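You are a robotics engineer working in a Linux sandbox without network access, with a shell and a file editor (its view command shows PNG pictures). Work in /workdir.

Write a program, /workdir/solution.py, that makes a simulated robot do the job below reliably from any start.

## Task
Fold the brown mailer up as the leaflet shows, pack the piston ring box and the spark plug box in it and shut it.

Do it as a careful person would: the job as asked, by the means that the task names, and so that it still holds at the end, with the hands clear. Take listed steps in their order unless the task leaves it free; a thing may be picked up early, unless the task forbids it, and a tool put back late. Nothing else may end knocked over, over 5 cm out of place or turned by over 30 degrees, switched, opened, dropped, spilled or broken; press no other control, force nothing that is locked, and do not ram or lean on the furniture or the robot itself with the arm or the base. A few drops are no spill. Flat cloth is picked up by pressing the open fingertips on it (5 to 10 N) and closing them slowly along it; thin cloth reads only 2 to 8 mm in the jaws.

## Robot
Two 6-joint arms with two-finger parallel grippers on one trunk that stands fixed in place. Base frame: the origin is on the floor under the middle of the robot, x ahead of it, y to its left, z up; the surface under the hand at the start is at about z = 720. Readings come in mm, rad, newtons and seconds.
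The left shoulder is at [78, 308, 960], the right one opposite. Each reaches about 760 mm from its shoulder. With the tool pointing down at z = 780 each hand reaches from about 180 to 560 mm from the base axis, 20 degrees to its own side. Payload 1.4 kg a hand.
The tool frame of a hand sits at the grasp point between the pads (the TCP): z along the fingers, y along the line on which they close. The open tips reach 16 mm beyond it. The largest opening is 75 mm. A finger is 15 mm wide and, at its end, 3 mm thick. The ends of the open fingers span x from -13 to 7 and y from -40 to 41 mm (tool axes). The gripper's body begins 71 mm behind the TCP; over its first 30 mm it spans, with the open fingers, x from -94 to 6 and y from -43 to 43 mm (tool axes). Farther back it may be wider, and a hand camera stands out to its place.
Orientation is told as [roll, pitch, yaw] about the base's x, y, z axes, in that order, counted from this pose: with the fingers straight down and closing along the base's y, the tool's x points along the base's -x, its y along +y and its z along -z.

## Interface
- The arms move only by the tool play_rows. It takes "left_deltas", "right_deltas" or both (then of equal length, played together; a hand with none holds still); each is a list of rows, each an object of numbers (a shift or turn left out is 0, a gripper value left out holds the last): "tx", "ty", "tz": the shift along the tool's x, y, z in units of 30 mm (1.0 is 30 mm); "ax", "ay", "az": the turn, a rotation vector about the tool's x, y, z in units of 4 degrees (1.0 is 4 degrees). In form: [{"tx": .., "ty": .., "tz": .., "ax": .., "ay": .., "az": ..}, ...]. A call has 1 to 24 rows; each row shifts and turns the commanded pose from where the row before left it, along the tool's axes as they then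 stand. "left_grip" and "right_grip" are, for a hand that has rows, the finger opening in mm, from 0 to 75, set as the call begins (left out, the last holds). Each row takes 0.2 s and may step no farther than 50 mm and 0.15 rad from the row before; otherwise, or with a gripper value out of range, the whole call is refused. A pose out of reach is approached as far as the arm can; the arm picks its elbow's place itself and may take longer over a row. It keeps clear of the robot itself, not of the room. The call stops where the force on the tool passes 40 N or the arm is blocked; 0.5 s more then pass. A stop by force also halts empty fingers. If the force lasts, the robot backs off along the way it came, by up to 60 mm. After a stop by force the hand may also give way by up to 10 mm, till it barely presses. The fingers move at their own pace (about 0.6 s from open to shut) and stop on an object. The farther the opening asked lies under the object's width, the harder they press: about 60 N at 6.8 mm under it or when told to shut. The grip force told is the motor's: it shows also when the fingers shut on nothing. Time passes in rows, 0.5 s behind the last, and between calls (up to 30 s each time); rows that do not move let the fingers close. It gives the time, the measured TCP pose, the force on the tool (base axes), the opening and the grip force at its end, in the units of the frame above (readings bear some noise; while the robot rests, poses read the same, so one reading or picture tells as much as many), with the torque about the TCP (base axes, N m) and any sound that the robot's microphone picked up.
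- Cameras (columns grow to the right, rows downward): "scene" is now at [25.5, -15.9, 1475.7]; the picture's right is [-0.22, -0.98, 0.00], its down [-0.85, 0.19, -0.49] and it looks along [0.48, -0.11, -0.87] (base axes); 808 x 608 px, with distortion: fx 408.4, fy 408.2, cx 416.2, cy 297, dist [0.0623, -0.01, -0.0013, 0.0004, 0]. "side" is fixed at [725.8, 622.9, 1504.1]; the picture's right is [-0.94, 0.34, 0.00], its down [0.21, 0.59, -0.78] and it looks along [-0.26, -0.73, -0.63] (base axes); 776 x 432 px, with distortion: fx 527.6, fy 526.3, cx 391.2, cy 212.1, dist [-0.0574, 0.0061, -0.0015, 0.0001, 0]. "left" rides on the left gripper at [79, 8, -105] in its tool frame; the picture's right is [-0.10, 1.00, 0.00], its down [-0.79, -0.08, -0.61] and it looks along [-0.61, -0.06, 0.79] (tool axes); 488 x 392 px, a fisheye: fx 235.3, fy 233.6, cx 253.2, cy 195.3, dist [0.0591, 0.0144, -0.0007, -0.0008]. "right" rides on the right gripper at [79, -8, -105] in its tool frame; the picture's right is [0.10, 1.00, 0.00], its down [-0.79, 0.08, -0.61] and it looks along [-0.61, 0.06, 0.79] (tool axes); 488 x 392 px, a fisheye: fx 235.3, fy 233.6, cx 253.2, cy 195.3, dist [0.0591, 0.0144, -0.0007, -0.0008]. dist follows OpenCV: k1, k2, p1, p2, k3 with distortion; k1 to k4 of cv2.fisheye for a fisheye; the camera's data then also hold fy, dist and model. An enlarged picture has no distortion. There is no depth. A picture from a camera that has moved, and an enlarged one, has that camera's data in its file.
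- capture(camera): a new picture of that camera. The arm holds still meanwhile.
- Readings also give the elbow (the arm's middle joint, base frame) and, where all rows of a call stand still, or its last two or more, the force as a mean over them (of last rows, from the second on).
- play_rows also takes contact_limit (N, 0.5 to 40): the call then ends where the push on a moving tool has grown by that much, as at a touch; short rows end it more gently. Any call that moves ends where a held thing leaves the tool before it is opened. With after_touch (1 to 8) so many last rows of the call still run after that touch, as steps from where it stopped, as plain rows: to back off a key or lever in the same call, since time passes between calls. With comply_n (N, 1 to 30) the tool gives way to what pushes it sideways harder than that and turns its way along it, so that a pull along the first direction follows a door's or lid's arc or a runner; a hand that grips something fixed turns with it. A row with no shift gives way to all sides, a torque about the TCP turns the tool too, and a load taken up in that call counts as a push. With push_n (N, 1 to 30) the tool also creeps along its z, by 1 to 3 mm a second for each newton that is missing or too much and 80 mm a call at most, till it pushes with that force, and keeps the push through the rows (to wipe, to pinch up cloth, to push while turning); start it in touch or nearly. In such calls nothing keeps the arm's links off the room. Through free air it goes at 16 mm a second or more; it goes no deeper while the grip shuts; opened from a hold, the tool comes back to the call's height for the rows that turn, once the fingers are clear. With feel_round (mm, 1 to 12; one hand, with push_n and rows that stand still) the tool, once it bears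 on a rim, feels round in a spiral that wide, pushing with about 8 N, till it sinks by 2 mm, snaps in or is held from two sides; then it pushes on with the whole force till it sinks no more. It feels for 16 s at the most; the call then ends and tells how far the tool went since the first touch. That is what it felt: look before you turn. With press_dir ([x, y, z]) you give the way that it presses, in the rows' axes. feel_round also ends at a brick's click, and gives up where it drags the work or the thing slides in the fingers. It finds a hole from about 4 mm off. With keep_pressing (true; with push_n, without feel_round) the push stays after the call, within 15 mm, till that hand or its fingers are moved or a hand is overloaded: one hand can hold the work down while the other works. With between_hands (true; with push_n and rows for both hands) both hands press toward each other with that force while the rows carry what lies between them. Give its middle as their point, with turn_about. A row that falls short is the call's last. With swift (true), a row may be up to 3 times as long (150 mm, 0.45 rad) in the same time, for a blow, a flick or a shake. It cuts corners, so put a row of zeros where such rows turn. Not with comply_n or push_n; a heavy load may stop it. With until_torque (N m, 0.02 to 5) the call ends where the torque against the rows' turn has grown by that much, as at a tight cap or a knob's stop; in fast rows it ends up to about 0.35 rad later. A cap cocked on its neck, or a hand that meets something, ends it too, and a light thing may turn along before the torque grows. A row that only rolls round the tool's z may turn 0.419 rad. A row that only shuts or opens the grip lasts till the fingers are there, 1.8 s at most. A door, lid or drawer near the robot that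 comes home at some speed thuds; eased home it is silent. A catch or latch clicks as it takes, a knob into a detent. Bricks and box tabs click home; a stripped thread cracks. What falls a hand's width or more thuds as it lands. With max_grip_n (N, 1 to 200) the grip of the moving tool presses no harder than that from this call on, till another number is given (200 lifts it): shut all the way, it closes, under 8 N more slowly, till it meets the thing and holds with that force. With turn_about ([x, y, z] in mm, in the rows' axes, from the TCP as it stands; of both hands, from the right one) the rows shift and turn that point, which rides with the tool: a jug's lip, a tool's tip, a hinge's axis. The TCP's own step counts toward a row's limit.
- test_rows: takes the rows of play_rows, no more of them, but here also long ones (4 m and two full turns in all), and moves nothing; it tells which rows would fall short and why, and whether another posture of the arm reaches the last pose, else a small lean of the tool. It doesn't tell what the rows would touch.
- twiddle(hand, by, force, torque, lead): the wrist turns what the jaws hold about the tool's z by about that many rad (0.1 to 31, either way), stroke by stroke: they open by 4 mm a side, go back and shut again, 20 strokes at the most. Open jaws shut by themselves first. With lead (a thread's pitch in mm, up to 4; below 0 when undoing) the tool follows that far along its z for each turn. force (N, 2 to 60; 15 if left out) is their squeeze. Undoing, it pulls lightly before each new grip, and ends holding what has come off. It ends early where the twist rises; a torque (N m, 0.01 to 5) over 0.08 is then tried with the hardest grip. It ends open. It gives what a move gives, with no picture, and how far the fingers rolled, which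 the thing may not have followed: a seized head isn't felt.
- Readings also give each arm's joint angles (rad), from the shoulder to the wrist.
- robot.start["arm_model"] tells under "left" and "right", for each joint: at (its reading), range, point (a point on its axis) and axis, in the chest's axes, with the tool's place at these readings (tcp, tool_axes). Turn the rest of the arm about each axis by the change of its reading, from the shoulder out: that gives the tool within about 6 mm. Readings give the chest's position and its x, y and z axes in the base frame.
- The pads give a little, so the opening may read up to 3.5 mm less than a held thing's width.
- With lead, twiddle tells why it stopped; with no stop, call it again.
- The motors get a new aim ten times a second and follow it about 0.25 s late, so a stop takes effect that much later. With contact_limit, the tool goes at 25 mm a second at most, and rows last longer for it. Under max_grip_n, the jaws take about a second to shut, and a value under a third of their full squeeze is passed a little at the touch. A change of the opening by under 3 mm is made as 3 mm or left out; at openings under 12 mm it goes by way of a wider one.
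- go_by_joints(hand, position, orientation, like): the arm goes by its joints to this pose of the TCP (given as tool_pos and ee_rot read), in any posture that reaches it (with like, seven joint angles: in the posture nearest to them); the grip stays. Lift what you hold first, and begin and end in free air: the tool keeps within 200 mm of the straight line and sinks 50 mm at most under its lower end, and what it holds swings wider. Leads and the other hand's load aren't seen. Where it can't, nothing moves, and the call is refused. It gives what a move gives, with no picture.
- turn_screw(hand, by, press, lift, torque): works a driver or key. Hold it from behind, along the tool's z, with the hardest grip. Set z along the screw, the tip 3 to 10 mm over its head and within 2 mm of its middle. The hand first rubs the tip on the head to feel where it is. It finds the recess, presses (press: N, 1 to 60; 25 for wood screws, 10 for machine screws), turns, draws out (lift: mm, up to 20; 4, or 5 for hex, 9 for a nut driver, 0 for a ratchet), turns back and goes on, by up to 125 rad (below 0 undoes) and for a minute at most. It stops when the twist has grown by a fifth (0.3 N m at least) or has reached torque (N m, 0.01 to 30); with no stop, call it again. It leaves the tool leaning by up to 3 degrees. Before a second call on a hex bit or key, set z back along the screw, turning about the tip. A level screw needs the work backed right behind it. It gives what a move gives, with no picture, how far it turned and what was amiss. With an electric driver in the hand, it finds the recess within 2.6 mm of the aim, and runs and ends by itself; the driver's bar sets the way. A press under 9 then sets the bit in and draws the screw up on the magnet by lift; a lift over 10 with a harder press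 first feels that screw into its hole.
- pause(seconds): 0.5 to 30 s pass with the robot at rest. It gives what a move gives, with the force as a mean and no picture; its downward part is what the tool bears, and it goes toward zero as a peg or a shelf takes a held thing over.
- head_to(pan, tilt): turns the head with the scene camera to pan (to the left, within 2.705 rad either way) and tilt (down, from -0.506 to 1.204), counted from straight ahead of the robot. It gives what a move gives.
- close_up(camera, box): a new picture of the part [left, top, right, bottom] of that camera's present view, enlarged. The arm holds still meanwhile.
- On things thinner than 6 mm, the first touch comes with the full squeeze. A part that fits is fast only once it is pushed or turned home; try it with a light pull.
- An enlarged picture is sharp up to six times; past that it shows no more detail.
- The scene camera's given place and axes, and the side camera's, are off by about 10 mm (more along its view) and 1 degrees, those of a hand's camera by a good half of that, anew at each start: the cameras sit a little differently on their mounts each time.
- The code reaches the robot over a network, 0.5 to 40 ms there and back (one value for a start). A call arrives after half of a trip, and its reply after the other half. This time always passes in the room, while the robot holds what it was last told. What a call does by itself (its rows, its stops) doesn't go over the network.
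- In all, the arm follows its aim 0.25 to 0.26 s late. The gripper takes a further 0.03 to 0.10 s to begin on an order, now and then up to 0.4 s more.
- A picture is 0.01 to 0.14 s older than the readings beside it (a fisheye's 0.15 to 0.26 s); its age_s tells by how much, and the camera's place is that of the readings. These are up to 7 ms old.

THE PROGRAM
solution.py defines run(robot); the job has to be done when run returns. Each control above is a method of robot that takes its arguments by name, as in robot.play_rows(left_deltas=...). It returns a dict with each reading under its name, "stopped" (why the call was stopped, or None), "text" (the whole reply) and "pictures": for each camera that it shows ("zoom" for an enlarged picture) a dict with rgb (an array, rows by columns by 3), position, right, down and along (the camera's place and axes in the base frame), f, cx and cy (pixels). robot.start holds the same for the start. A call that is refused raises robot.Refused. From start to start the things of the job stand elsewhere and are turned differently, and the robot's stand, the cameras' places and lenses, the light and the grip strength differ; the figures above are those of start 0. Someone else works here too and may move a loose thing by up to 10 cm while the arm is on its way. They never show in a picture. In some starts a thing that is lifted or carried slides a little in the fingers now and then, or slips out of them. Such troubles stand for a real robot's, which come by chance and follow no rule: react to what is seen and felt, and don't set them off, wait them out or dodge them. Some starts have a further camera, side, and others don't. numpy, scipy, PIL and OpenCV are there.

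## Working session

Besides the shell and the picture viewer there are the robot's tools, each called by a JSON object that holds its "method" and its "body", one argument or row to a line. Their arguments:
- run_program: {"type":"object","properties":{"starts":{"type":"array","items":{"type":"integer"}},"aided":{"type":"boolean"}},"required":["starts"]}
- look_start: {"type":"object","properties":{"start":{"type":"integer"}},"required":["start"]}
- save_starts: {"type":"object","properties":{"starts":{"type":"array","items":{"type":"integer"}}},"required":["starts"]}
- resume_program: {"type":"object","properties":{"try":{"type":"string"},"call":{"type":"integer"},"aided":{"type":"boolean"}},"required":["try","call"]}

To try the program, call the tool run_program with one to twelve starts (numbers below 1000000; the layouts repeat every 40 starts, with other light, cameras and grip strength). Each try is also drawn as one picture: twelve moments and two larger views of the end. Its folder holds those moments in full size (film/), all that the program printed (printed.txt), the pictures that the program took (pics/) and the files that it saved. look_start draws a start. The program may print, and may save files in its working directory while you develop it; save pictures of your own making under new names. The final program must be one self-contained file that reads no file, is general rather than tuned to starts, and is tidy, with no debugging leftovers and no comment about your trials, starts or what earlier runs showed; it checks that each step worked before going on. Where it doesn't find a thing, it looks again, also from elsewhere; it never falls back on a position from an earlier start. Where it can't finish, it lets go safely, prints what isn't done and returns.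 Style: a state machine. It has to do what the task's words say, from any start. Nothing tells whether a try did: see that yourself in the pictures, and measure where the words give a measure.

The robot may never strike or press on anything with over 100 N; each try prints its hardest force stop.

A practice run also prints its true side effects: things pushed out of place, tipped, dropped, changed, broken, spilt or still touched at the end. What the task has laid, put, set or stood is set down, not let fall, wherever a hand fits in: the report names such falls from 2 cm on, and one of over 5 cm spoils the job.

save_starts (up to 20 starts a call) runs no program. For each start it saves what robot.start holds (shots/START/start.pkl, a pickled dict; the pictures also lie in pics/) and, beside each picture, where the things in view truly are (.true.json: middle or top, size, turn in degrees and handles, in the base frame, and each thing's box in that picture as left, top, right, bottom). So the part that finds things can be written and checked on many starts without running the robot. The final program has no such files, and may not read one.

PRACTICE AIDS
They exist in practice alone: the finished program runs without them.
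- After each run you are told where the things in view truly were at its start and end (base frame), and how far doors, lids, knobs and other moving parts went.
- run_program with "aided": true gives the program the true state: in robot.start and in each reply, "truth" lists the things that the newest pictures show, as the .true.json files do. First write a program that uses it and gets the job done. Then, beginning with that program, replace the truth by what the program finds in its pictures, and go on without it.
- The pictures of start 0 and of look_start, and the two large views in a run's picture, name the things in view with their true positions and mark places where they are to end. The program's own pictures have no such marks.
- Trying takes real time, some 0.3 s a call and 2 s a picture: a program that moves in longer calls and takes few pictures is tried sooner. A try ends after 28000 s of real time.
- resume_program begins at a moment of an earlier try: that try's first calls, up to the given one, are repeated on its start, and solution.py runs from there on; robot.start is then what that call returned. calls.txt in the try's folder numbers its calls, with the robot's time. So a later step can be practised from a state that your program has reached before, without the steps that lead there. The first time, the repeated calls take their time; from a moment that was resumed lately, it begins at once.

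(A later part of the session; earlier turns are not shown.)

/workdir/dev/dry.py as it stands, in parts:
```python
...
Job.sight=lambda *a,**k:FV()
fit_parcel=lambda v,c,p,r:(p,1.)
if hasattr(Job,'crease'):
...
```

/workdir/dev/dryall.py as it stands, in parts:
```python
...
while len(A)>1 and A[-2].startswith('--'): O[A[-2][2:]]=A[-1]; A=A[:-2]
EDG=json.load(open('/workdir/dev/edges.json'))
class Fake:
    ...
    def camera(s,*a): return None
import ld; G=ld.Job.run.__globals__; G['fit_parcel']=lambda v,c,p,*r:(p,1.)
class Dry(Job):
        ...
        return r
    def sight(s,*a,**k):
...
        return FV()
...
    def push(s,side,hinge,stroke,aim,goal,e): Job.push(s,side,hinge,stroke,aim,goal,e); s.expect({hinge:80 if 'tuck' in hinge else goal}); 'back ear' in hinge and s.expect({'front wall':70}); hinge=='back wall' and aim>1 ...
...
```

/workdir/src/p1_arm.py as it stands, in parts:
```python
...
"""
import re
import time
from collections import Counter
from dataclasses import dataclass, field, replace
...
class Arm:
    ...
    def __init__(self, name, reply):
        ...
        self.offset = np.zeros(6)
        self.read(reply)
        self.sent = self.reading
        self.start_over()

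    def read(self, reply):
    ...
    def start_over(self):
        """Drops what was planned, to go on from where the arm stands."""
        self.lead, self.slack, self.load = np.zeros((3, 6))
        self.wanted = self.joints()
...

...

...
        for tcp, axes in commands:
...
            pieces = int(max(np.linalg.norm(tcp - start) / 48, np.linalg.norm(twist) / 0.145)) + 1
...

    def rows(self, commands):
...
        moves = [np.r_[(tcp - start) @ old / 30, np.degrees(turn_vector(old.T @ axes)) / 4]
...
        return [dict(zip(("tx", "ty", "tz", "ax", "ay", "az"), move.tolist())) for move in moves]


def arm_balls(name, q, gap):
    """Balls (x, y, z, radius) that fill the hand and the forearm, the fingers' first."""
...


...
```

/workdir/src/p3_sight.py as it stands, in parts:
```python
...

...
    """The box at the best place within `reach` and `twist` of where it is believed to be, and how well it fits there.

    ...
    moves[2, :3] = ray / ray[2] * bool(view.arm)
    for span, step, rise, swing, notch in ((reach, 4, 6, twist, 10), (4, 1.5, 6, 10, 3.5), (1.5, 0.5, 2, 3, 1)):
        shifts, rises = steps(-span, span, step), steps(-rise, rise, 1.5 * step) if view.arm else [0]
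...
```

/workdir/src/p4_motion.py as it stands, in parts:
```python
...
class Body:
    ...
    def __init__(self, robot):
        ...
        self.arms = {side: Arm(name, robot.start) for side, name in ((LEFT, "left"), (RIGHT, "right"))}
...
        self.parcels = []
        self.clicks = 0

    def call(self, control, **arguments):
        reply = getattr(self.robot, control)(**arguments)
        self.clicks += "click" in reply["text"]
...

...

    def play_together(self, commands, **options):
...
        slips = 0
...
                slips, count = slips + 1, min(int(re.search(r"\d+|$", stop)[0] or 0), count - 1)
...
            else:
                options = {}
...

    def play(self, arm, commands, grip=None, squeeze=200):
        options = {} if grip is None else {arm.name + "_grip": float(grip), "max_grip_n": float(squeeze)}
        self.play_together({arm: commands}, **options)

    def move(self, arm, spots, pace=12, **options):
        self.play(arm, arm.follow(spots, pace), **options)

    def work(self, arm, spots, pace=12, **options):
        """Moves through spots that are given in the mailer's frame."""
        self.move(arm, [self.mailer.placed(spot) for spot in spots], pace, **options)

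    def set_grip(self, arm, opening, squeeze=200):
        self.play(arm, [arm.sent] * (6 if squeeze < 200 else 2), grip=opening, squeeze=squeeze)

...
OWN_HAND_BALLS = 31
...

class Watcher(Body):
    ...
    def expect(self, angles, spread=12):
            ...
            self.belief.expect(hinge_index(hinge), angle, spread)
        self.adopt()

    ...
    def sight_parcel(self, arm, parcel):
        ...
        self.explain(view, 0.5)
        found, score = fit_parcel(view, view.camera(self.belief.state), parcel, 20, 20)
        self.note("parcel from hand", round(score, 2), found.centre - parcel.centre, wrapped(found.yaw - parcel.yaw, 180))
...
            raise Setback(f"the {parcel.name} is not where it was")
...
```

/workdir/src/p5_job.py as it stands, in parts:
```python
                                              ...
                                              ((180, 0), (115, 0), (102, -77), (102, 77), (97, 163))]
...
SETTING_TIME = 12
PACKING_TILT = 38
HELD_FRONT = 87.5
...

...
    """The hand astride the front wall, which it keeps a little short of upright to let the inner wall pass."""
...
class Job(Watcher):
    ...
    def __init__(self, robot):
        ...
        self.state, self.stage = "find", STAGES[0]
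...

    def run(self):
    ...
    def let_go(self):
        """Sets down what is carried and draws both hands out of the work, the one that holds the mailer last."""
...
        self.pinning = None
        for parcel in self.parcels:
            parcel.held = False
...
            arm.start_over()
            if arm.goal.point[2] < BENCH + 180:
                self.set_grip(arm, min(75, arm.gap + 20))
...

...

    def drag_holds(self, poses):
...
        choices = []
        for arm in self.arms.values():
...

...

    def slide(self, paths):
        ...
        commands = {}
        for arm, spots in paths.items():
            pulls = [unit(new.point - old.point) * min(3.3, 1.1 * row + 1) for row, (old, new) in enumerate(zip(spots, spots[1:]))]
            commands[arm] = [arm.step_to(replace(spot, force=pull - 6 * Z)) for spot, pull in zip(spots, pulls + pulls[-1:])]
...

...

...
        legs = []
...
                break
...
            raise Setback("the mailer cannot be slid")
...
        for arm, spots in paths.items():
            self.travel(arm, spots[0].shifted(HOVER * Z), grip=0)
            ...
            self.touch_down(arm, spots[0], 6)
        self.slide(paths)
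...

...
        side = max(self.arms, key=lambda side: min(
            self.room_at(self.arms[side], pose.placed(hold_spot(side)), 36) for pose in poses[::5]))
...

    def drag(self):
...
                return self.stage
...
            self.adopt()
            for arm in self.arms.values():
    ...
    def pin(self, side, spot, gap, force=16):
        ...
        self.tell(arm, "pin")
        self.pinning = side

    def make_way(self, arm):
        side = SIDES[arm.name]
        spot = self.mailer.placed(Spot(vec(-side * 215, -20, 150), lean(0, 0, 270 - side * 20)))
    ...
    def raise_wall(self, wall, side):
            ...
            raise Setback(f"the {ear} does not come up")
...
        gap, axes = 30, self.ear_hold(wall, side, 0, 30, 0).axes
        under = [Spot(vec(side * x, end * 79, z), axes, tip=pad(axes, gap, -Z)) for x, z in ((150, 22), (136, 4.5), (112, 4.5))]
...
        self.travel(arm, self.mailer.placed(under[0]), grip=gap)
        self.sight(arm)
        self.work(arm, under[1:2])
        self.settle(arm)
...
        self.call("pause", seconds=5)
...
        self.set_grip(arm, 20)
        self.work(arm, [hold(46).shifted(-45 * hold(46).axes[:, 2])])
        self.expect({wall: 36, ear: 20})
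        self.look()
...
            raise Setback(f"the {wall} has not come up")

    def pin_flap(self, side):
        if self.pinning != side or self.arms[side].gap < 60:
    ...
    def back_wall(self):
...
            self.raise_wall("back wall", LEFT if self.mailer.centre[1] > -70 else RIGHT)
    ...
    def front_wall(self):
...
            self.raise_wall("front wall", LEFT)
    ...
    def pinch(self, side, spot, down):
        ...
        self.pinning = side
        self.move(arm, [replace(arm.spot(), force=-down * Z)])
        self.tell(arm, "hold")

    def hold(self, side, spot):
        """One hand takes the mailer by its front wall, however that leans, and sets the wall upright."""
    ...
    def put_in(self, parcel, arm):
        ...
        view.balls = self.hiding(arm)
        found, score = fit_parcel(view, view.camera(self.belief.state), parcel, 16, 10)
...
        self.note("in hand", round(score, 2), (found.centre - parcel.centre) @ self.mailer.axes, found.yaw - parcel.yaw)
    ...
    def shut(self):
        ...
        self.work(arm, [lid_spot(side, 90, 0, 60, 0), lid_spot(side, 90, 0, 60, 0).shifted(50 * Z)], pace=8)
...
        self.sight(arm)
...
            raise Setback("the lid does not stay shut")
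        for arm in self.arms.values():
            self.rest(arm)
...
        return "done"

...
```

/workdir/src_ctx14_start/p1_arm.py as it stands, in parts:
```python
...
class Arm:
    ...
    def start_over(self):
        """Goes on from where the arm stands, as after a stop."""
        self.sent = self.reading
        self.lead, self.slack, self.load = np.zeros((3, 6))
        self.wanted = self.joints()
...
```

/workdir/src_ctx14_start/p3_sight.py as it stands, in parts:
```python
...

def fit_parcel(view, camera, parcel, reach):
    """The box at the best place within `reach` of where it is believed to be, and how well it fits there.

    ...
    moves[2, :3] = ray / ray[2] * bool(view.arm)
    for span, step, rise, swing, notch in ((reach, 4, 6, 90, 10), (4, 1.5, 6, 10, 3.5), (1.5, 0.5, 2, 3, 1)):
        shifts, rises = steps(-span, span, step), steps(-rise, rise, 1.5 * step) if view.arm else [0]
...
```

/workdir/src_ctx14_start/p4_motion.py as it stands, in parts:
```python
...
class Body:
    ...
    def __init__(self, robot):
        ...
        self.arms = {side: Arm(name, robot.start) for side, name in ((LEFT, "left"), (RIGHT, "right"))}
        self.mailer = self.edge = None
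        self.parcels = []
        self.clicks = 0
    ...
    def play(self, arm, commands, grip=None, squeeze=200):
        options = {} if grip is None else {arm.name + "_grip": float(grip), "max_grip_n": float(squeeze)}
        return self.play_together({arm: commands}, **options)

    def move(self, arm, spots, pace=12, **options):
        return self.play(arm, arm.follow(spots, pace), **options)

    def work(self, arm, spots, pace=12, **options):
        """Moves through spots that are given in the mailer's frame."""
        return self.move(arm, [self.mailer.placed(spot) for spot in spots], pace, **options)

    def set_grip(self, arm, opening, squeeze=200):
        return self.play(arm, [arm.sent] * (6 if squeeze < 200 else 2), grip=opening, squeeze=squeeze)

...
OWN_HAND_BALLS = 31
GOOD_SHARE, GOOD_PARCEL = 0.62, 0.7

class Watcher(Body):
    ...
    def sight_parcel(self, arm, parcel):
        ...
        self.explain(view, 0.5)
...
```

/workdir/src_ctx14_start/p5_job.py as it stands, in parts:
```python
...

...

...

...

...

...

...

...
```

```bash
cd /workdir; diff -rq src src_ctx13_start | head -3; rm -rf src_ctx14_start; cp -r src src_ctx14_start; cat > /tmp/e1.py <<'EOF'
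import sys; sys.path.insert(0,'/workdir/dev')
from ed import *
sub(P1,"import time\n","import re\nimport time\n")
sub(P1,"""        self.read(reply)
        self.start_over()
""","""        self.read(reply)
        self.sent = self.reading
        self.start_over()
""")
sub(P1,"""        \"\"\"Goes on from where the arm stands, as after a stop.\"\"\"
        self.sent = self.reading
""","""        \"\"\"Drops what was planned, to go on from where the arm stands.\"\"\"
""")
between(P1,"    def rows(self, commands):","def arm_balls",'''    def cut_up(self, commands):
        """The commands, with more between them wherever a row would be too long."""
        poses = [self.sent]
        for tcp, axes in commands:
            (start, old), twist = poses[-1], turn_vector(poses[-1][1].T @ axes)
            pieces = int(max(np.linalg.norm(tcp - start) / 48, np.linalg.norm(twist) / 0.145)) + 1
            poses += [(start + (tcp - start) * share, old @ turn(twist * share)) for share in np.arange(1, pieces + 1) / pieces]
        return poses[1:]

    def rows(self, commands):
        """The rows of play_rows for the commands."""
        steps = [np.r_[(tcp - start) @ old / 30, np.degrees(turn_vector(old.T @ axes)) / 4]
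                 for (start, old), (tcp, axes) in zip([self.sent, *commands], commands)]
        return [dict(zip(("tx", "ty", "tz", "ax", "ay", "az"), step.tolist())) for step in steps]


'''.replace("steps = [","moves = [").replace("step.tolist())) for step in steps","move.tolist())) for move in moves"))
sub(P4,"self.mailer = self.edge = None\n","self.mailer = self.edge = self.pinning = None\n")
between(P4,"    def play_together(","    def play(self",'''    def holds_fast(self, arm):
        return arm is self.arms.get(self.pinning) or any(parcel.held for parcel in self.parcels)

    def play_together(self, commands, **options):
        """Plays the commands of one arm or both; card that merely leaves loose fingers does not end them."""
        slips = 0
        while any(commands.values()):
            commands = {arm: arm.cut_up(poses) for arm, poses in commands.items()}
            count = min(24, max(map(len, commands.values())))
            played = {arm: (poses + (poses[-1:] or [arm.sent]) * count)[:count] for arm, poses in commands.items()}
            reply = self.call("play_rows", **{arm.name + "_deltas": arm.rows(poses) for arm, poses in played.items()}, **options)
            stop = reply["stopped"]
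            for arm, poses in played.items():
                arm.sent = arm.reading if stop else poses[-1]
            if stop and "left the tool" in stop and slips < 8 and not any(map(self.holds_fast, commands)):
                slips, count = slips + 1, min(int(re.search(r"\\d+|$", stop)[0] or 0), count - 1)
            elif stop or "out of reach" in reply["text"]:
                raise Setback(stop or "a row fell short")
            else:
                options = {}
            commands = {arm: poses[count:] for arm, poses in commands.items()}

''')
sub(P4,"        return self.play_together({arm: commands}, **options)","        self.play_together({arm: commands}, **options)")
sub(P4,"        return self.play(arm, arm.follow(spots, pace), **options)","        self.play(arm, arm.follow(spots, pace), **options)")
sub(P4,"        return self.move(arm, [self.mailer.placed","        self.move(arm, [self.mailer.placed")
sub(P4,"        return self.play(arm, [arm.sent] *","        self.play(arm, [arm.sent] *")
sub(P5,"        self.target = self.pinning = None\n","        self.target = None\n")
sub(P5,"""        self.move(arm, [replace(arm.spot(), force=-down * Z)])
        self.tell(arm, "hold")
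        self.pinning = side
""","""        self.pinning = side
        self.move(arm, [replace(arm.spot(), force=-down * Z)])
        self.tell(arm, "hold")
""")
# let_go: the hands count as free
sub(P5,"""        for arm in sorted(self.arms.values(), key=lambda arm: arm is self.arms.get(self.pinning)):
            arm.start_over()
""","""        arms = sorted(self.arms.values(), key=lambda arm: arm is self.arms.get(self.pinning))
        self.pinning = None
        for parcel in self.parcels:
            parcel.held = False
        for arm in arms:
            arm.start_over()
""")
sub(P5,"""        self.pinning = None
        for parcel in self.parcels:
            parcel.held = False
        for arm in self.arms.values():
            self.rest(arm)
            self.go_by_joints""","""        for arm in arms:
            self.rest(arm)
            self.go_by_joints""")
# raise_wall
between(P5,"        gap, axes = 30, self.ear_hold(wall, side, 0, 30, 0).axes","    def pin_flap",'''        now = max(0, self.mailer.angles[wall])
        gap, axes = 30, self.ear_hold(wall, side, 0, 30, 0).axes
        under = [Spot(vec(side * x, end * 79, z), axes, tip=pad(axes, gap, -Z)) for x, z in ((150, 22), (136, 4.5), (112, 4.5))]
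        under = [spot.turned(PANELS[wall].pivot, about(end * X, now)) for spot in under]
        self.travel(arm, self.mailer.placed(under[0]), grip=gap)
        self.sight(arm)
        self.work(arm, under[1:2])
        self.settle(arm)
        self.work(arm, under[2:] + [hold(now)], pace=6)
        self.set_grip(arm, 2.3)
        self.belief.loosen([hinge_index(wall)], 15)
        self.work(arm, [hold(angle) for angle in steps(now, 90, 6)], pace=8)
        self.call("pause", seconds=5)
        self.work(arm, [hold(angle) for angle in steps(90, 46, 8)], pace=8, grip=8)
        self.set_grip(arm, 20)
        self.work(arm, [hold(46).shifted(-45 * hold(46).axes[:, 2])])
        self.expect({wall: 36, ear: 20})
        self.look()
        if self.mailer.angles[wall] < RAISED[wall]:
            raise Setback(f"the {wall} has not come up")

''')
sub(P5,'if self.mailer.angles["back wall"] < 30:','if self.mailer.angles["back wall"] < RAISED["back wall"]:')
sub(P5,'if self.mailer.angles["front wall"] < 30:','if self.mailer.angles["front wall"] < RAISED["front wall"]:')
sub(P5,"SETTING_TIME = 12\n",'RAISED = {"back wall": 18, "front wall": 25}        # from these angles on the fingers get behind a wall\nSETTING_TIME = 12\n')
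sub(P5,"def hold_spot(side, x=48, z=31, slant=25):","def hold_spot(side, x=46, z=34, slant=36):")
# parcels
sub(P3,"def fit_parcel(view, camera, parcel, reach):","def fit_parcel(view, camera, parcel, reach, twist=90):")
sub(P3,"best place within `reach` of where","best place within `reach` and `twist` of where")
sub(P3,"((reach, 4, 6, 90, 10),","((reach, 4, 6, twist, 10),")
sub(P4,"fit_parcel(view, view.camera(self.belief.state), parcel, 20)","fit_parcel(view, view.camera(self.belief.state), parcel, 20, 20)")
sub(P4,"if score < GOOD_PARCEL or abs(wrapped(found.yaw - parcel.yaw, 180)) > 20:","if score < GOOD_PARCEL:")
sub(P4,"GOOD_SHARE, GOOD_PARCEL = 0.62, 0.7","GOOD_SHARE, GOOD_PARCEL = 0.62, 0.6")
sub(P5,"fit_parcel(view, view.camera(self.belief.state), parcel, 16)","fit_parcel(view, view.camera(self.belief.state), parcel, 16, 10)",0)
sub(P5,"slid = (found.centre - parcel.centre) @ self.mailer.axes[:, 1] * (score > GOOD_PARCEL)","slid = np.clip((found.centre - parcel.centre) @ self.mailer.axes[:, 1], -8, 8) * (score > GOOD_PARCEL)")
# lid check
sub(P5,"""        self.expect({"lid": 85, "tuck flap": 90})
        for arm in self.arms.values():
            self.rest(arm)
        self.look()
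        if self.mailer.angles["lid"] < 86:
            raise Setback("the lid does not stay shut")
""","""        self.expect({"lid": 88, "tuck flap": 90}, 8)
        self.travel(arm, self.mailer.placed(Spot(vec(side * 150, 0, 130), lean(outward(-side), 40, outward(side)))), grip=75)
        self.sight(arm)
        self.note("shut", {k: round(self.mailer.angles[k], 1) for k in ("front wall", "back wall", "lid", "tuck flap")})
        if self.mailer.angles["back wall"] + self.mailer.angles["lid"] < 173:
            raise Setback("the lid does not stay shut")
        for arm in self.arms.values():
            self.rest(arm)
        self.peek("end")
""")
# drag
between(P5,"    def drag_holds(self, poses):","        choices = []",'''    def can_drag(self, point, poses):
        """Whether a fingertip on a point stays over the bench, and on flat card even if the blank follows only a third."""
        flat = [index for index, (axes, _) in enumerate(panel_frames(self.mailer.angles).values()) if axes[2, 2] > 0.99]
        places = np.array([pose.to_base(vec(*point, 0)) for pose in poses])
        slipped = between(poses[0], poses[-1], 1 / 3).from_base(places[-1] + 6 * np.array([X, -X, Y, -Y]))
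        return np.isin(panel_at(np.vstack([vec(*point, 0), slipped])), flat).all() and self.depth(places).min() > 12

    def drag_holds(self, poses):
        """How well both arms can slide the blank through the poses, and for each its point and swing."""
        points = [point for point in DRAG_POINTS if self.can_drag(point, poses)]
''')
sub(P5,"""        if not points:
            raise Setback("the mailer cannot be slid")
        return [hold[1:3] for hold in max(product(*choices), key=merit)]
""","""        best = max(product(*choices), key=merit, default=None)
        return (merit(best), [hold[1:3] for hold in best]) if best else (-np.inf, None)
""")
between(P5,"    def slide_flat(self, poses):","        for arm, spots in paths.items():\n            self.travel",'''    def way_to_target(self, share=1.0):
        return [between(self.mailer, self.target, part) for part in np.linspace(0, share, 21)]

    def slide_flat(self):
        """Slides the blank as far toward its place as is safe in one go; gives the pose that it should get to."""
        legs = []
        for share in (1, 0.7, 0.5, 0.35, 0.2):
            poses = self.way_to_target(share)
            legs.append((*self.drag_holds(poses[::5]), poses))
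            if legs[-1][0] > 0:
                break
        merit, holds, poses = max(legs, key=lambda leg: leg[0])
        self.note("leg", [round(leg[0], 2) for leg in legs], holds)
        if holds is None:
            raise Setback("the mailer cannot be slid")
        paths = {arm: self.drag_spots(arm, *hold, poses) for arm, hold in zip(self.arms.values(), holds)}
''')
sub(P5,"        self.slide(paths)\n","        self.slide(paths)\n        return poses[-1]\n")
sub(P5,"""    def slide_by_wall(self, poses):
""","""    def slide_by_wall(self):
        poses = self.way_to_target()
""")
sub(P5,"""for pose in poses])
        self.unpin()
""","""for pose in poses])
        self.unpin()
        return poses[-1]
""")
between(P5,"    def drag(self):","            self.adopt()",'''    def drag(self):
        for tries in range(10):
            begun = self.mailer.angles["back wall"] > 8
            if self.in_place(min(28, 12 + 2 * tries), min(7, 3 + tries / 2)) or begun and self.in_place():
                return self.stage
            pose = self.slide_flat() if self.mailer.angles["front wall"] < 70 else self.slide_by_wall()
            self.belief.expect(PLACE, (*pose.centre[:2], pose.yaw), (6, 6, 3))
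''')
sub('/workdir/dev/dryall.py',"lambda v,c,p,r:(p,1.)","lambda v,c,p,*r:(p,1.)")
sub('/workdir/dev/dryall.py',"    def sight(s,*a,**k): return FV()","    def sight(s,*a,**k):\n        if s.state=='shut' and s.mailer.angles['lid']>80: s.expect({'back wall':90})\n        return FV()\n    def slide_flat(s):\n        c=s.mailer; p=Job.slide_flat(s); s.log.append(f'leg{np.linalg.norm(p.centre-c.centre):.0f}/{p.yaw-c.yaw:.0f}'); return p")
EOF
python3 /tmp/e1.py; python3 dev/build.py; grep -n "def loosen" -A8 src/p3_sight.py; grep -n "def expect" -A8 src/p3_sight.py; cd dev; export OMP_NUM_THREADS=1; (timeout 500 python3 dryall.py 0 1 2 3 4 5 6 7 8 9 10 11 12 13 14 > /tmp/d1.txt 2>&1 &  timeout 500 python3 dryall.py 15 16 17 18 19 20 21 22 23 24 25 26 27 28 29 > /tmp/d2.txt 2>&1; wait); cat /tmp/d1.txt /tmp/d2.txt | cut -c1-220
```

```text
Files src/p1_arm.py and src_ctx13_start/p1_arm.py differ
Files src/p2_mailer.py and src_ctx13_start/p2_mailer.py differ
Files src/p4_motion.py and src_ctx13_start/p4_motion.py differ
309:    def loosen(self, index, spread):
310-        index = np.arange(len(self.state))[index]
311-        self.covariance[index, index] += np.square(spread)
312-
313-    def refine(self, view, state, doubts):
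314-        """Draws the model's edges to the picture's, searching as far as the shares `doubts` of the prior allow."""
315-        prior = np.linalg.inv(self.covariance)
316-        for doubt in doubts:
317-            edges = view.edges(state)
303:    def expect(self, index, value, spread):
304-        """Forgets what was known of some unknowns."""
305-        self.state[index] = value
306-        self.covariance[index] = self.covariance[:, index] = 0
307-        self.loosen(index, spread)
308-
309-    def loosen(self, index, spread):
310-        index = np.arange(len(self.state))[index]
311-        self.covariance[index, index] += np.square(spread)
0 e193 [405. -15.] sSHOVE[-80.   1.] sl51>648,300 pl51>648,209 leg92/28 leg92/28 in l in l shut 1 | 307c 2510r 10s 
1 e107 [400.  20.] sl20>583,375 pr30>403,184 pl30>645,285 leg66/22 leg122/40 in l in l shut -1 | 313c 2507r 11s 
      right_ears/travel r back -5; right_ears/push r back -10
2 e306 [400.  10.] pl20>403,376 sSHOVE[-79. -10.] sl38>511,406 leg191/-1 in l in l shut -1 | 297c 2367r 8s 
3 e255 [410. -95.] sl30>645,209 pSHOVE[-48.  64.] pSHOVE[-48.  64.] pr51>511,80 pl38>646,118 leg60/50 in l in l shut 1 | 314c 2522r 11s 
      park/shove_nearer r reach 5; back_wall/push l reach 5
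4 e132 [400.  10.] sl30>630,376 pl51>648,285 leg126/14 leg54/6 in l in l shut -1 | 302c 2443r 8s 
      right_ears/travel r back -1
5 e120 [400.  10.] sl20>583,375 pl30>645,285 leg100/31 in l in l shut -1 | 292c 2305r 7s 
      right_ears/travel r back -1; right_ears/push r back -9
6 e92 [400.  40.] sl20>598,406 pl30>645,300 leg135/19 in l in l shut -1 | 290c 2306r 7s 
      right_ears/travel r back -6; right_ears/push r back -10
7 e265 [ 415. -105.] pl38>661,209 sr30>404,-42 sl38>661,103 leg88/12 leg88/12 in l in l shut 1 | 312c 2516r 9s 
      back_wall/raise_wall r back 0; back_wall/push l reach 1; second_wing/unpin r reach 2
8 e107 [400.  10.] pl20>613,375 sl30>645,270 leg164/27 in l in l shut -1 | 292c 2312r 8s 
      right_ears/travel r back -9; right_ears/push r back -11
9 e188 [400. -10.] pl30>645,300 sl51>648,193 leg183/19 in l in l shut 1 | 292c 2328r 9s 
10 e216 [405. -55.] sl30>645,239 pl51>648,148 leg60/27 in l in l shut 1 | 291c 2289r 8s 
11 e136 [400.  10.] sl30>645,300 pl30>645,209 leg124/13 in l in l shut -1 | 292c 2302r 8s 
12 e357 [415.  10.] pl20>403,376 sl51>513,407 leg219/-6 in l in l shut -1 | 294c 2301r 8s 
      shut/travel l reach 4
13 e155 [400.  10.] sl30>645,300 pl51>423,116 pl30>645,209 leg114/61 in l in l shut -1 | 303c 2408r 10s 
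14 e114 [400.  10.] pl20>598,375 sl45>647,270 leg152/37 in l in l shut -1 | 292c 2297r 8s 
      drag/travel r back -5; right_ears/travel r back -5; right_ears/push r back -10
15 e155 [400.  10.] sl30>645,300 pl30>645,209 leg130/36 leg56/16 in l in l shut -1 | 302c 2463r 9s 
      drag/slide r reach 2; drag/travel r reach 5
16 e139 [400.  10.] pl30>645,300 sSHOVE[-6. 80.] sl51>648,193 leg119/22 in l in l shut -1 | 297c 2361r 9s 
17 e146 [400.  10.] sl30>645,300 pr30>418,139 pl30>645,209 leg161/28 in l in l shut -1 | 303c 2399r 10s 
18 e196 [405. -20.] pl38>646,285 sl30>645,179 leg172/27 in l in l shut 1 | 293c 2323r 9s 
19 e249 [410. -80.] sl51>648,224 pr51>436,21 pl30>645,134 leg177/28 in l in l shut 1 | 304c 2409r 9s 
      park/travel l reach 6; park/carry l reach 6
20 e255 [ 410. -100.] pl30>645,194 sr51>527,80 sl38>646,73 leg57/14 in l in l shut 1 | 303c 2374r 8s 
      park/travel r reach 6; park/take_parcel r reach 6; park/carry r reach 6; back_wall/travel r back 0; back_wall/push l reach 5; second_wing/unpin r reach 4
21 e358 [415.  10.] sl20>418,376 pl20>538,376 leg176/-33 in l in l shut -1 | 293c 2304r 7s 
      shut/travel l reach 4
22 e193 [405. -20.] sl51>648,285 leg98/29 in l in l shut 1 | 283c 2262r 7s 
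      pack/put_in l reach 3; pack/travel l reach 5
23 e93 [400.  35.] sl20>583,391 pl30>645,300 leg114/30 in l in l shut -1 | 291c 2320r 8s 
      right_ears/travel r back -7; right_ears/push r back -11
24 e147 [400.  10.] sl30>645,300 pl45>647,209 leg124/20 leg53/8 in l in l shut -1 | 302c 2439r 10s 
25 e116 [400.  10.] sl30>630,376 pl45>647,285 leg99/13 leg42/6 in l in l shut -1 | 302c 2436r 9s 
      right_ears/push r back -6
26 e254 [410. -90.] sl45>647,209 pr45>436,5 pl38>646,118 leg95/45 leg41/19 in l in l shut 1 | 315c 2529r 11s 
      drag/travel l reach 1; drag/touch_down l reach 2; drag/slide l reach 2
27 e84 [400.  35.] sl20>598,391 pl30>645,300 leg114/63 in l in l shut -1 | 291c 2337r 9s 
      back_wall/touch_down r back -2; front_wall/unpin r back -2; front_wall/touch_down r back -2; right_ears/unpin r back -2; right_ears/travel r back -12; right_ears/push r back -12
28 e89 [400.  40.] sl20>583,406 pl38>646,300 leg144/26 in l in l shut -1 | 290c 2308r 8s 
      right_ears/travel r back -10; right_ears/push r back -14
29 e80 [400.  40.] sl20>613,406 pr51>420,232 pl30>645,300 leg100/24 in l in l shut -1 | 303c 2412r 11s 
      park/travel l reach 6; park/carry l reach 6; park/travel r back -9; back_wall/touch_down r back -3; front_wall/unpin r back -3; front_wall/touch_down r back -3; right_ears/unpin r back -3; right_ears/travel r back 
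```

```bash
cd /workdir; python3 dev/build.py aid --patience 3 --quiet 1; tail -c 300 solution.py
```

```text
n s.parcels])
        print(f'== [{tap.n}]',s.state,stamp); return step(s)
    type(job).step=logged
    try: job.run()
    except SystemExit: pass
    builtins.print('END',tap.n,job.state,time.strftime('%H:%M:%S'),f'cpu={time.process_time():.0f}')
Job.note=lambda s,*a:print(f'   [{s.robot.n}]',*a)
```

{"method": "run_program", "body": {
  "starts": [0,9,12,29,1,4,7,10,13,16,19,27],
  "aided": true
}}

```text
start 0: the program ran to its end; ended at 1041 s after 546 calls; force stops 0; side effects: none; picture: runs/079_start0/film.png
truly, at the start (base frame, mm): brown mailer middle [309.0, -171.0, 721.0], turned -146.0 degrees; piston ring box middle [573.0, -90.0, 728.0], turned -14.0 degrees; brown mailer inside top [311.0, -174.0, 723.0], turned -146.0 degrees; spark plug box middle [645.0, 56.0, 730.0], turned -91.0 degrees; brown mailer back wall middle [354.0, -237.0, 721.0], turned to 0.0 degrees (shut 90.0, open 0.0); brown mailer right back ear middle [266.0, -294.0, 721.0], turned to 0.0 degrees (shut 90.0, open 0.0); brown mailer lid middle [398.0, -302.0, 721.0], turned to -0.0 degrees (shut 90.0, open 0.0); brown mailer right outer wall middle [213.0, -236.0, 721.0], turned to -0.0 degrees (shut 90.0, open 0.0); brown mailer right lid wing middle [318.0, -356.0, 721.0], turned to -0.0 degrees (shut 90.0, open 0.0); brown mailer right wall top middle [186.0, -254.0, 721.0], turned to -0.0 degrees (shut 90.0, open 0.0); brown mailer left back ear middle [439.0, -177.0, 721.0], turned to 0.0 degrees (shut 90.0, open 0.0); brown mailer front wall middle [264.0, -105.0, 721.0], turned to -0.0 degrees (shut 90.0, open 0.0); brown mailer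 right front ear middle [178.0, -164.0, 721.0], turned to -0.0 degrees (shut 90.0, open 0.0); brown mailer left outer wall middle [404.0, -106.0, 721.0], turned to -0.0 degrees (shut 90.0, open 0.0); brown mailer right inner wall middle [159.0, -272.0, 721.0], turned to -0.0 degrees (shut 90.0, open 0.0); brown mailer left lid wing middle [477.0, -248.0, 721.0], turned to 0.0 degrees (shut 90.0, open 0.0)
truly, at the end (base frame, mm): brown mailer middle [394.0, -18.0, 721.0], turned -85.0 degrees; piston ring box middle [393.0, 9.0, 731.0], turned 2.0 degrees; brown mailer inside top [398.0, -18.0, 723.0], turned -85.0 degrees; spark plug box middle [400.0, -46.0, 733.0], turned 4.0 degrees; lapping stick middle [421.0, -441.0, 729.0], turned -127.0 degrees; wire brush middle [332.0, -544.0, 740.0], turned -60.0 degrees; spark plug middle [177.0, -569.0, 728.0], turned -85.0 degrees; piston middle [488.0, -601.0, 743.0], turned -105.0 degrees; brown mailer right wall top middle [401.0, -101.0, 781.0], turned to 81.4 degrees (shut 90.0, open 0.0); brown mailer right front ear middle [372.0, -103.0, 750.0], turned to 89.4 degrees (shut 90.0, open 0.0); head nut middle [264.0, -723.0, 729.0], turned -135.0 degrees; brown mailer right outer wall middle [401.0, -104.0, 751.0], turned to 89.6 degrees (shut 90.0, open 0.0); brown mailer right inner wall middle [400.0, -97.0, 753.0], turned to 97.9 degrees (shut 90.0, open 0.0); brown mailer right lid wing middle [401.0, -93.0, 757.0], turned to 89.0 degrees (shut 90.0, open 0.0); steel rinsing cup middle [431.0, -728.0, 758.0], turned -135.0 degrees; brown mailer right back ear middle [428.0, -98.0, 749.0], turned to 89.4 degrees (shut 90.0, open 0.0)
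truly, parts that move: brown mailer back wall turns from 90 (shut) to 0 (open) degrees: 0 at the start, 0 to 145.6 on the way, 91.2 at the end; brown mailer right back ear turns from 90 (shut) to 0 (open) degrees: 0 at the start, -21.4 to 144.4 on the way, 89.4 at the end; brown mailer lid turns from 90 (shut) to 0 (open) degrees: -0 at the start, -3.1 to 91.5 on the way, 91.5 at the end; brown mailer right outer wall turns from 90 (shut) to 0 (open) degrees: -0 at the start, -0 to 90.3 on the way, 89.6 at the end; brown mailer right lid wing turns from 90 (shut) to 0 (open) degrees: -0 at the start, -0.4 to 144.3 on the way, 89 at the end; brown mailer right wall top turns from 90 (shut) to 0 (open) degrees: -0 at the start, -0.2 to 98.8 on the way, 81.4 at the end; brown mailer left back ear turns from 90 (shut) to 0 (open) degrees: 0 at the start, -22.3 to 154.6 on the way, 89.4 at the end; brown mailer front wall turns from 90 (shut) to 0 (open) degrees: -0 at the start, -0 to 137.4 on the way, 89.2 at the end
[430] Setback in tuck_flap: the mailer has wandered off
The mailer is folded, packed and shut.
END 546 done 19:18:37 cpu=62

start 9: the program ran to its end; ended at 1596 s after 799 calls; force stops 0; side effects: none; picture: runs/079_start9/film.png
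truly, at the start (base frame, mm): brown mailer middle [330.0, -179.0, 721.0], turned -109.0 degrees; piston ring box middle [538.0, 17.0, 728.0], turned 175.0 degrees; brown mailer inside top [334.0, -180.0, 723.0], turned -109.0 degrees; spark plug box middle [621.0, -60.0, 730.0], turned 143.0 degrees; brown mailer right outer wall middle [292.0, -288.0, 721.0], turned to -0.0 degrees (shut 90.0, open 0.0); brown mailer back wall middle [405.0, -205.0, 721.0], turned to -0.0 degrees (shut 90.0, open 0.0); brown mailer right back ear middle [369.0, -303.0, 721.0], turned to 0.0 degrees (shut 90.0, open 0.0); brown mailer right wall top middle [281.0, -319.0, 721.0], turned to -0.0 degrees (shut 90.0, open 0.0); brown mailer front wall middle [255.0, -152.0, 721.0], turned to 0.0 degrees (shut 90.0, open 0.0); brown mailer right front ear middle [221.0, -251.0, 721.0], turned to -0.0 degrees (shut 90.0, open 0.0); brown mailer right inner wall middle [270.0, -349.0, 721.0], turned to -0.0 degrees (shut 90.0, open 0.0); brown mailer right lid wing middle [448.0, -322.0, 721.0], turned to 0.0 degrees (shut 90.0, open 0.0); brown mailer lid middle [479.0, -231.0, 721.0], turned to -0.0 degrees (shut 90.0, open 0.0); brown mailer left outer wall middle [368.0, -70.0, 721.0], turned to -0.0 degrees (shut 90.0, open 0.0); brown mailer left back ear middle [438.0, -106.0, 721.0], turned to 0.0 degrees (shut 90.0, open 0.0); brown mailer left front ear middle [290.0, -54.0, 721.0], turned to -0.0 degrees (shut 90.0, open 0.0)
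truly, at the end (base frame, mm): brown mailer middle [417.0, -12.0, 721.0], turned -84.0 degrees; piston ring box middle [428.0, 14.0, 731.0], turned -178.0 degrees; brown mailer inside top [421.0, -11.0, 723.0], turned -84.0 degrees; spark plug box middle [423.0, -40.0, 733.0], turned -178.0 degrees; lapping stick middle [385.0, -476.0, 729.0], turned -127.0 degrees; wire brush middle [297.0, -580.0, 740.0], turned -60.0 degrees; spark plug middle [142.0, -604.0, 728.0], turned -85.0 degrees; piston middle [453.0, -636.0, 743.0], turned -105.0 degrees; brown mailer right wall top middle [425.0, -94.0, 781.0], turned to 81.5 degrees (shut 90.0, open 0.0); brown mailer right front ear middle [396.0, -97.0, 750.0], turned to 89.4 degrees (shut 90.0, open 0.0); brown mailer right outer wall middle [425.0, -97.0, 751.0], turned to 89.6 degrees (shut 90.0, open 0.0); head nut middle [228.0, -759.0, 729.0], turned -135.0 degrees; brown mailer left wall top middle [409.0, 71.0, 781.0], turned to 80.7 degrees (shut 90.0, open 0.0); brown mailer right inner wall middle [425.0, -90.0, 753.0], turned to 97.7 degrees (shut 90.0, open 0.0); steel rinsing cup middle [396.0, -764.0, 758.0], turned -135.0 degrees; brown mailer right lid wing middle [425.0, -86.0, 757.0], turned to 89.0 degrees (shut 90.0, open 0.0)
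truly, parts that move: brown mailer right outer wall turns from 90 (shut) to 0 (open) degrees: -0 at the start, -0.6 to 90.4 on the way, 89.6 at the end; brown mailer back wall turns from 90 (shut) to 0 (open) degrees: -0 at the start, -0 to 147 on the way, 91.2 at the end; brown mailer right back ear turns from 90 (shut) to 0 (open) degrees: 0 at the start, -25.2 to 149.3 on the way, 89.4 at the end; brown mailer right wall top turns from 90 (shut) to 0 (open) degrees: -0 at the start, -0.3 to 99 on the way, 81.5 at the end; brown mailer front wall turns from 90 (shut) to 0 (open) degrees: 0 at the start, 0 to 143.8 on the way, 89.2 at the end; brown mailer right front ear turns from 90 (shut) to 0 (open) degrees: -0 at the start, -15.7 to 151.9 on the way, 89.4 at the end; brown mailer right inner wall turns from 90 (shut) to 0 (open) degrees: -0 at the start, -0 to 111.7 on the way, 97.7 at the end; brown mailer right lid wing turns from 90 (shut) to 0 (open) degrees: 0 at the start, -0.9 to 143.8 on the way, 89 at the end
[163] Setback in back_wall: the back wall springs back
[335] Setback in drag: the mailer does not get to its place
[395] Setback in front_wall: the mailer has wandered off
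[779] Setback in shut: the mailer has moved
The mailer is folded, packed and shut.
END 799 done 19:30:26 cpu=116

start 12: the program ran to its end; ended at 941 s after 510 calls; force stops 0; side effects: none; picture: runs/079_start12/film.png
truly, at the start (base frame, mm): brown mailer middle [473.0, -201.0, 721.0], turned -84.0 degrees; piston ring box middle [469.0, 181.0, 728.0], turned 22.0 degrees; brown mailer inside top [477.0, -201.0, 723.0], turned -84.0 degrees; spark plug box middle [624.0, 55.0, 730.0], turned -169.0 degrees; brown mailer right inner wall middle [491.0, -381.0, 721.0], turned to -0.0 degrees (shut 90.0, open 0.0); brown mailer right front ear middle [406.0, -313.0, 721.0], turned to -0.0 degrees (shut 90.0, open 0.0); brown mailer right wall top middle [488.0, -349.0, 721.0], turned to -0.0 degrees (shut 90.0, open 0.0); brown mailer right outer wall middle [485.0, -316.0, 721.0], turned to -0.0 degrees (shut 90.0, open 0.0); brown mailer front wall middle [394.0, -209.0, 721.0], turned to 0.0 degrees (shut 90.0, open 0.0); brown mailer right back ear middle [562.0, -298.0, 721.0], turned to 0.0 degrees (shut 90.0, open 0.0); spark plug middle [677.0, -577.0, 728.0], turned -40.0 degrees
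truly, at the end (base frame, mm): brown mailer middle [424.0, 0.0, 721.0], turned -94.0 degrees; piston ring box middle [431.0, 24.0, 731.0], turned -10.0 degrees; brown mailer inside top [428.0, 0.0, 723.0], turned -94.0 degrees; spark plug box middle [427.0, -30.0, 733.0], turned 171.0 degrees; brown mailer left wall top middle [430.0, 83.0, 781.0], turned to 81.1 degrees (shut 90.0, open 0.0); brown mailer left front ear middle [401.0, 85.0, 750.0], turned to 89.4 degrees (shut 90.0, open 0.0); brown mailer right wall top middle [418.0, -82.0, 781.0], turned to 81.8 degrees (shut 90.0, open 0.0); brown mailer left lid wing middle [461.0, 73.0, 830.0], turned to 89.3 degrees (shut 90.0, open 0.0); brown mailer right lid wing middle [450.0, -76.0, 830.0], turned to 91.1 degrees (shut 90.0, open 0.0); brown mailer left outer wall middle [430.0, 86.0, 751.0], turned to 89.6 degrees (shut 90.0, open 0.0); brown mailer right front ear middle [389.0, -80.0, 750.0], turned to 89.4 degrees (shut 90.0, open 0.0); brown mailer left inner wall middle [430.0, 79.0, 753.0], turned to 98.1 degrees (shut 90.0, open 0.0); brown mailer right outer wall middle [418.0, -85.0, 751.0], turned to 89.6 degrees (shut 90.0, open 0.0); brown mailer right inner wall middle [418.0, -78.0, 753.0], turned to 97.5 degrees (shut 90.0, open 0.0); brown mailer left back ear middle [459.0, 81.0, 750.0], turned to 89.4 degrees (shut 90.0, open 0.0); brown mailer right back ear middle [447.0, -84.0, 750.0], turned to 89.4 degrees (shut 90.0, open 0.0)
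truly, parts that move: brown mailer right inner wall turns from 90 (shut) to 0 (open) degrees: -0 at the start, -0 to 111.7 on the way, 97.5 at the end; brown mailer right front ear turns from 90 (shut) to 0 (open) degrees: -0 at the start, -2 to 152 on the way, 89.4 at the end; brown mailer right wall top turns from 90 (shut) to 0 (open) degrees: -0 at the start, -0.2 to 98.8 on the way, 81.8 at the end; brown mailer right outer wall turns from 90 (shut) to 0 (open) degrees: -0 at the start, -0 to 90.4 on the way, 89.6 at the end; brown mailer front wall turns from 90 (shut) to 0 (open) degrees: 0 at the start, -0.1 to 136.1 on the way, 89 at the end; brown mailer right back ear turns from 90 (shut) to 0 (open) degrees: 0 at the start, -22 to 148.7 on the way, 89.4 at the end; brown mailer left front ear turns from 90 (shut) to 0 (open) degrees: -0 at the start, -4.5 to 149.6 on the way, 89.4 at the end; brown mailer back wall turns from 90 (shut) to 0 (open) degrees: -0 at the start, -0 to 145.8 on the way, 89.2 at the end
[487] Setback in shut: the right hand cannot reach [442.   4. 918.]
[496] Setback in shut: the right hand cannot reach [442.   4. 918.]
[501] Setback in shut: the right hand cannot reach [442.   4. 918.]
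[506] Setback in shut: the right hand cannot reach [442.   4. 918.]
Not done: shut
END 510 shut 19:15:39 cpu=58

start 29: the program ran to its end; ended at 957 s after 495 calls; force stops 1, the hardest at 48 N; side effects: none; picture: runs/079_start29/film.png
truly, at the start (base frame, mm): brown mailer middle [363.0, -53.0, 721.0], turned -114.0 degrees; piston ring box middle [558.0, 77.0, 728.0], turned -108.0 degrees; brown mailer inside top [367.0, -55.0, 723.0], turned -114.0 degrees; spark plug box middle [446.0, 228.0, 730.0], turned 24.0 degrees; brown mailer right outer wall middle [316.0, -159.0, 721.0], turned to -0.0 degrees (shut 90.0, open 0.0); brown mailer right front ear middle [249.0, -117.0, 721.0], turned to -0.0 degrees (shut 90.0, open 0.0); brown mailer front wall middle [290.0, -21.0, 721.0], turned to 0.0 degrees (shut 90.0, open 0.0); brown mailer right wall top middle [303.0, -189.0, 721.0], turned to -0.0 degrees (shut 90.0, open 0.0); brown mailer right back ear middle [393.0, -181.0, 721.0], turned to 0.0 degrees (shut 90.0, open 0.0); brown mailer back wall middle [436.0, -86.0, 721.0], turned to -0.0 degrees (shut 90.0, open 0.0); brown mailer left front ear middle [333.0, 74.0, 721.0], turned to -0.0 degrees (shut 90.0, open 0.0); brown mailer right inner wall middle [290.0, -218.0, 721.0], turned to -0.0 degrees (shut 90.0, open 0.0); brown mailer left wall top middle [423.0, 82.0, 721.0], turned to -0.0 degrees (shut 90.0, open 0.0); brown mailer left inner wall middle [436.0, 111.0, 721.0], turned to -0.0 degrees (shut 90.0, open 0.0); brown mailer left outer wall middle [410.0, 52.0, 721.0], turned to -0.0 degrees (shut 90.0, open 0.0); brown mailer left back ear middle [477.0, 10.0, 721.0], turned to 0.0 degrees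 (shut 90.0, open 0.0)
truly, at the end (base frame, mm): brown mailer middle [405.0, 16.0, 721.0], turned -98.0 degrees; piston ring box middle [412.0, 36.0, 731.0], turned 171.0 degrees; brown mailer inside top [409.0, 15.0, 723.0], turned -98.0 degrees; spark plug box middle [605.0, 381.0, 730.0], turned 7.0 degrees; wire brush middle [262.0, -474.0, 740.0], turned -60.0 degrees; lapping stick middle [350.0, -370.0, 729.0], turned -127.0 degrees; piston middle [417.0, -530.0, 743.0], turned -105.0 degrees; spark plug middle [107.0, -498.0, 728.0], turned -85.0 degrees; steel rinsing cup middle [361.0, -658.0, 758.0], turned -135.0 degrees; head nut middle [193.0, -653.0, 729.0], turned -135.0 degrees; copper washer middle [223.0, -682.0, 725.0], turned -135.0 degrees; head nut middle [175.0, -676.0, 729.0], turned -118.0 degrees; copper washer middle [206.0, -706.0, 725.0], turned -135.0 degrees; steel nut dish middle [177.0, -700.0, 732.0], turned -130.0 degrees; brown mailer left wall top middle [416.0, 98.0, 781.0], turned to 80.6 degrees (shut 90.0, open 0.0); brown mailer left lid wing middle [471.0, 104.0, 829.0], turned to -0.8 degrees (shut 90.0, open 0.0)
truly, parts that move: brown mailer right outer wall turns from 90 (shut) to 0 (open) degrees: -0 at the start, -0 to 90.4 on the way, 89.6 at the end; brown mailer right front ear turns from 90 (shut) to 0 (open) degrees: -0 at the start, -6.5 to 152 on the way, 89.4 at the end; brown mailer front wall turns from 90 (shut) to 0 (open) degrees: 0 at the start, 0 to 139.3 on the way, 89.4 at the end; brown mailer right wall top turns from 90 (shut) to 0 (open) degrees: -0 at the start, -0.2 to 98.8 on the way, 81.4 at the end; brown mailer right back ear turns from 90 (shut) to 0 (open) degrees: 0 at the start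, -24.3 to 149.5 on the way, 89.4 at the end; brown mailer back wall turns from 90 (shut) to 0 (open) degrees: -0 at the start, -0 to 146.7 on the way, 89.3 at the end; brown mailer left front ear turns from 90 (shut) to 0 (open) degrees: -0 at the start, -6.7 to 149.3 on the way, 89.4 at the end; brown mailer right inner wall turns from 90 (shut) to 0 (open) degrees: -0 at the start, -0 to 111.1 on the way, 97.9 at the end
[165] Setback in back_wall: the back wall springs back
[248] Setback in front_wall: stopped in row 1 (right hand): the force on the tool passed its limit at 48 N (the readings are from after the stop); the commanded pose is now the measured one
[427] Setback in pack: the piston ring box is not where it was
[467] Setback in pack: a row fell short
[478] Setback in park: the piston ring box is not where it was
[489] Setback in park: the piston ring box is not where it was
Not done: pack, tuck flap, first wing, second wing, shut
END 495 park 19:12:37 cpu=78

start 1: the program ran to its end; ended at 561 s after 313 calls; force stops 0; side effects: none; picture: runs/079_start1/film.png
truly, at the start (base frame, mm): brown mailer middle [242.0, -81.0, 721.0], turned -152.0 degrees; piston ring box middle [550.0, -26.0, 728.0], turned -135.0 degrees; brown mailer inside top [243.0, -85.0, 723.0], turned -152.0 degrees; spark plug box middle [395.0, 146.0, 730.0], turned 122.0 degrees; brown mailer left front ear middle [297.0, 37.0, 721.0], turned to -0.0 degrees (shut 90.0, open 0.0); brown mailer back wall middle [279.0, -152.0, 721.0], turned to -0.0 degrees (shut 90.0, open 0.0); brown mailer lid middle [316.0, -221.0, 721.0], turned to -0.0 degrees (shut 90.0, open 0.0); brown mailer front wall middle [204.0, -11.0, 721.0], turned to 0.0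 degrees (shut 90.0, open 0.0); brown mailer right back ear middle [187.0, -200.0, 721.0], turned to 0.0 degrees (shut 90.0, open 0.0); brown mailer left back ear middle [371.0, -101.0, 721.0], turned to 0.0 degrees (shut 90.0, open 0.0); brown mailer right lid wing middle [232.0, -266.0, 721.0], turned to 0.0 degrees (shut 90.0, open 0.0); brown mailer left lid wing middle [401.0, -176.0, 721.0], turned to 0.0 degrees (shut 90.0, open 0.0); brown mailer left outer wall middle [343.0, -27.0, 721.0], turned to -0.0 degrees (shut 90.0, open 0.0); brown mailer left wall top middle [372.0, -11.0, 721.0], turned to -0.0 degrees (shut 90.0, open 0.0); brown mailer tuck flap middle [351.0, -287.0, 721.0], turned to -0.0 degrees (shut 90.0, open 0.0); brown mailer right outer wall middle [140.0, -136.0, 721.0], turned to -0.0 degrees (shut 90.0, open 0.0)
truly, at the end (base frame, mm): brown mailer middle [609.0, 158.0, 721.0], turned -61.0 degrees; piston ring box middle [651.0, 289.0, 728.0], turned 174.0 degrees; brown mailer inside top [613.0, 160.0, 723.0], turned -61.0 degrees; spark plug box middle [585.0, 376.0, 730.0], turned -178.0 degrees; wire brush middle [262.0, -474.0, 740.0], turned -60.0 degrees; lapping stick middle [350.0, -370.0, 729.0], turned -127.0 degrees; piston middle [417.0, -530.0, 743.0], turned -105.0 degrees; spark plug middle [107.0, -498.0, 728.0], turned -85.0 degrees; steel rinsing cup middle [361.0, -658.0, 758.0], turned -135.0 degrees; head nut middle [193.0, -653.0, 729.0], turned -135.0 degrees; brown mailer left inner wall middle [523.0, 317.0, 722.0], turned to 0.1 degrees (shut 90.0, open 0.0); copper washer middle [223.0, -682.0, 725.0], turned -135.0 degrees; head nut middle [175.0, -676.0, 729.0], turned -118.0 degrees; brown mailer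 left front ear middle [494.0, 214.0, 737.0], turned to 8.2 degrees (shut 90.0, open 0.0); brown mailer left wall top middle [538.0, 288.0, 722.0], turned to -0.1 degrees (shut 90.0, open 0.0); copper washer middle [206.0, -706.0, 725.0], turned -135.0 degrees
truly, parts that move: brown mailer left front ear turns from 90 (shut) to 0 (open) degrees: -0 at the start, -2.2 to 55 on the way, 8.2 at the end; brown mailer back wall turns from 90 (shut) to 0 (open) degrees: -0 at the start, -0 to 146.5 on the way, 73.3 at the end; brown mailer lid turns from 90 (shut) to 0 (open) degrees: -0 at the start, -0.4 to 11.4 on the way, -0.4 at the end; brown mailer front wall turns from 90 (shut) to 0 (open) degrees: 0 at the start, 0 to 62.6 on the way, 26.7 at the end; brown mailer right back ear turns from 90 (shut) to 0 (open) degrees: 0 at the start, -23.9 to 0 on the way, -9.1 at the end; brown mailer left back ear turns from 90 (shut) to 0 (open) degrees: 0 at the start, -25.1 to 53.1 on the way, -0.1 at the end; brown mailer right lid wing turns from 90 (shut) to 0 (open) degrees: 0 at the start, 0 to 0.1 on the way, 0 at the end; brown mailer left lid wing turns from 90 (shut) to 0 (open) degrees: 0 at the start, -0.8 to 0.1 on the way, -0.7 at the end
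[155] Setback in back_wall: a row fell short
[157] Setback in recover: a row fell short
[159] Setback in recover: a row fell short
[278] Setback in front_wall: the front wall springs back
[291] Setback in recover: the piston ring box is not to be seen
[301] Setback in recover: the piston ring box is not to be seen
[309] Setback in recover: the piston ring box is not to be seen
Not done: front wall, left ears, right ears, right side, left side, pack, tuck flap, first wing, second wing, shut
END 313 recover 19:00:47 cpu=57

start 4: the program ran to its end; ended at 313 s after 180 calls; force stops 1, the hardest at 40 N; side effects: none; picture: runs/079_start4/film.png
truly, at the start (base frame, mm): brown mailer middle [258.0, -100.0, 721.0], turned -110.0 degrees; piston ring box middle [631.0, 113.0, 728.0], turned -61.0 degrees; brown mailer inside top [262.0, -101.0, 723.0], turned -110.0 degrees; spark plug box middle [488.0, 114.0, 730.0], turned 74.0 degrees; brown mailer back wall middle [333.0, -127.0, 721.0], turned to -0.0 degrees (shut 90.0, open 0.0); brown mailer lid middle [407.0, -154.0, 721.0], turned to -0.0 degrees (shut 90.0, open 0.0); brown mailer right lid wing middle [374.0, -244.0, 721.0], turned to 0.0 degrees (shut 90.0, open 0.0); brown mailer right back ear middle [296.0, -225.0, 721.0], turned to 0.0 degrees (shut 90.0, open 0.0); brown mailer tuck flap middle [477.0, -179.0, 721.0], turned to -0.0 degrees (shut 90.0, open 0.0); brown mailer right outer wall middle [219.0, -208.0, 721.0], turned to -0.0 degrees (shut 90.0, open 0.0); brown mailer left lid wing middle [440.0, -63.0, 721.0], turned to 0.0 degrees (shut 90.0, open 0.0); brown mailer left back ear middle [368.0, -28.0, 721.0], turned to 0.0 degrees (shut 90.0, open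 0.0); brown mailer right wall top middle [208.0, -239.0, 721.0], turned to -0.0 degrees (shut 90.0, open 0.0); brown mailer right inner wall middle [197.0, -269.0, 721.0], turned to -0.0 degrees (shut 90.0, open 0.0); brown mailer left outer wall middle [297.0, 9.0, 721.0], turned to -0.0 degrees (shut 90.0, open 0.0); brown mailer front wall middle [183.0, -72.0, 721.0], turned to 0.0 degrees (shut 90.0, open 0.0)
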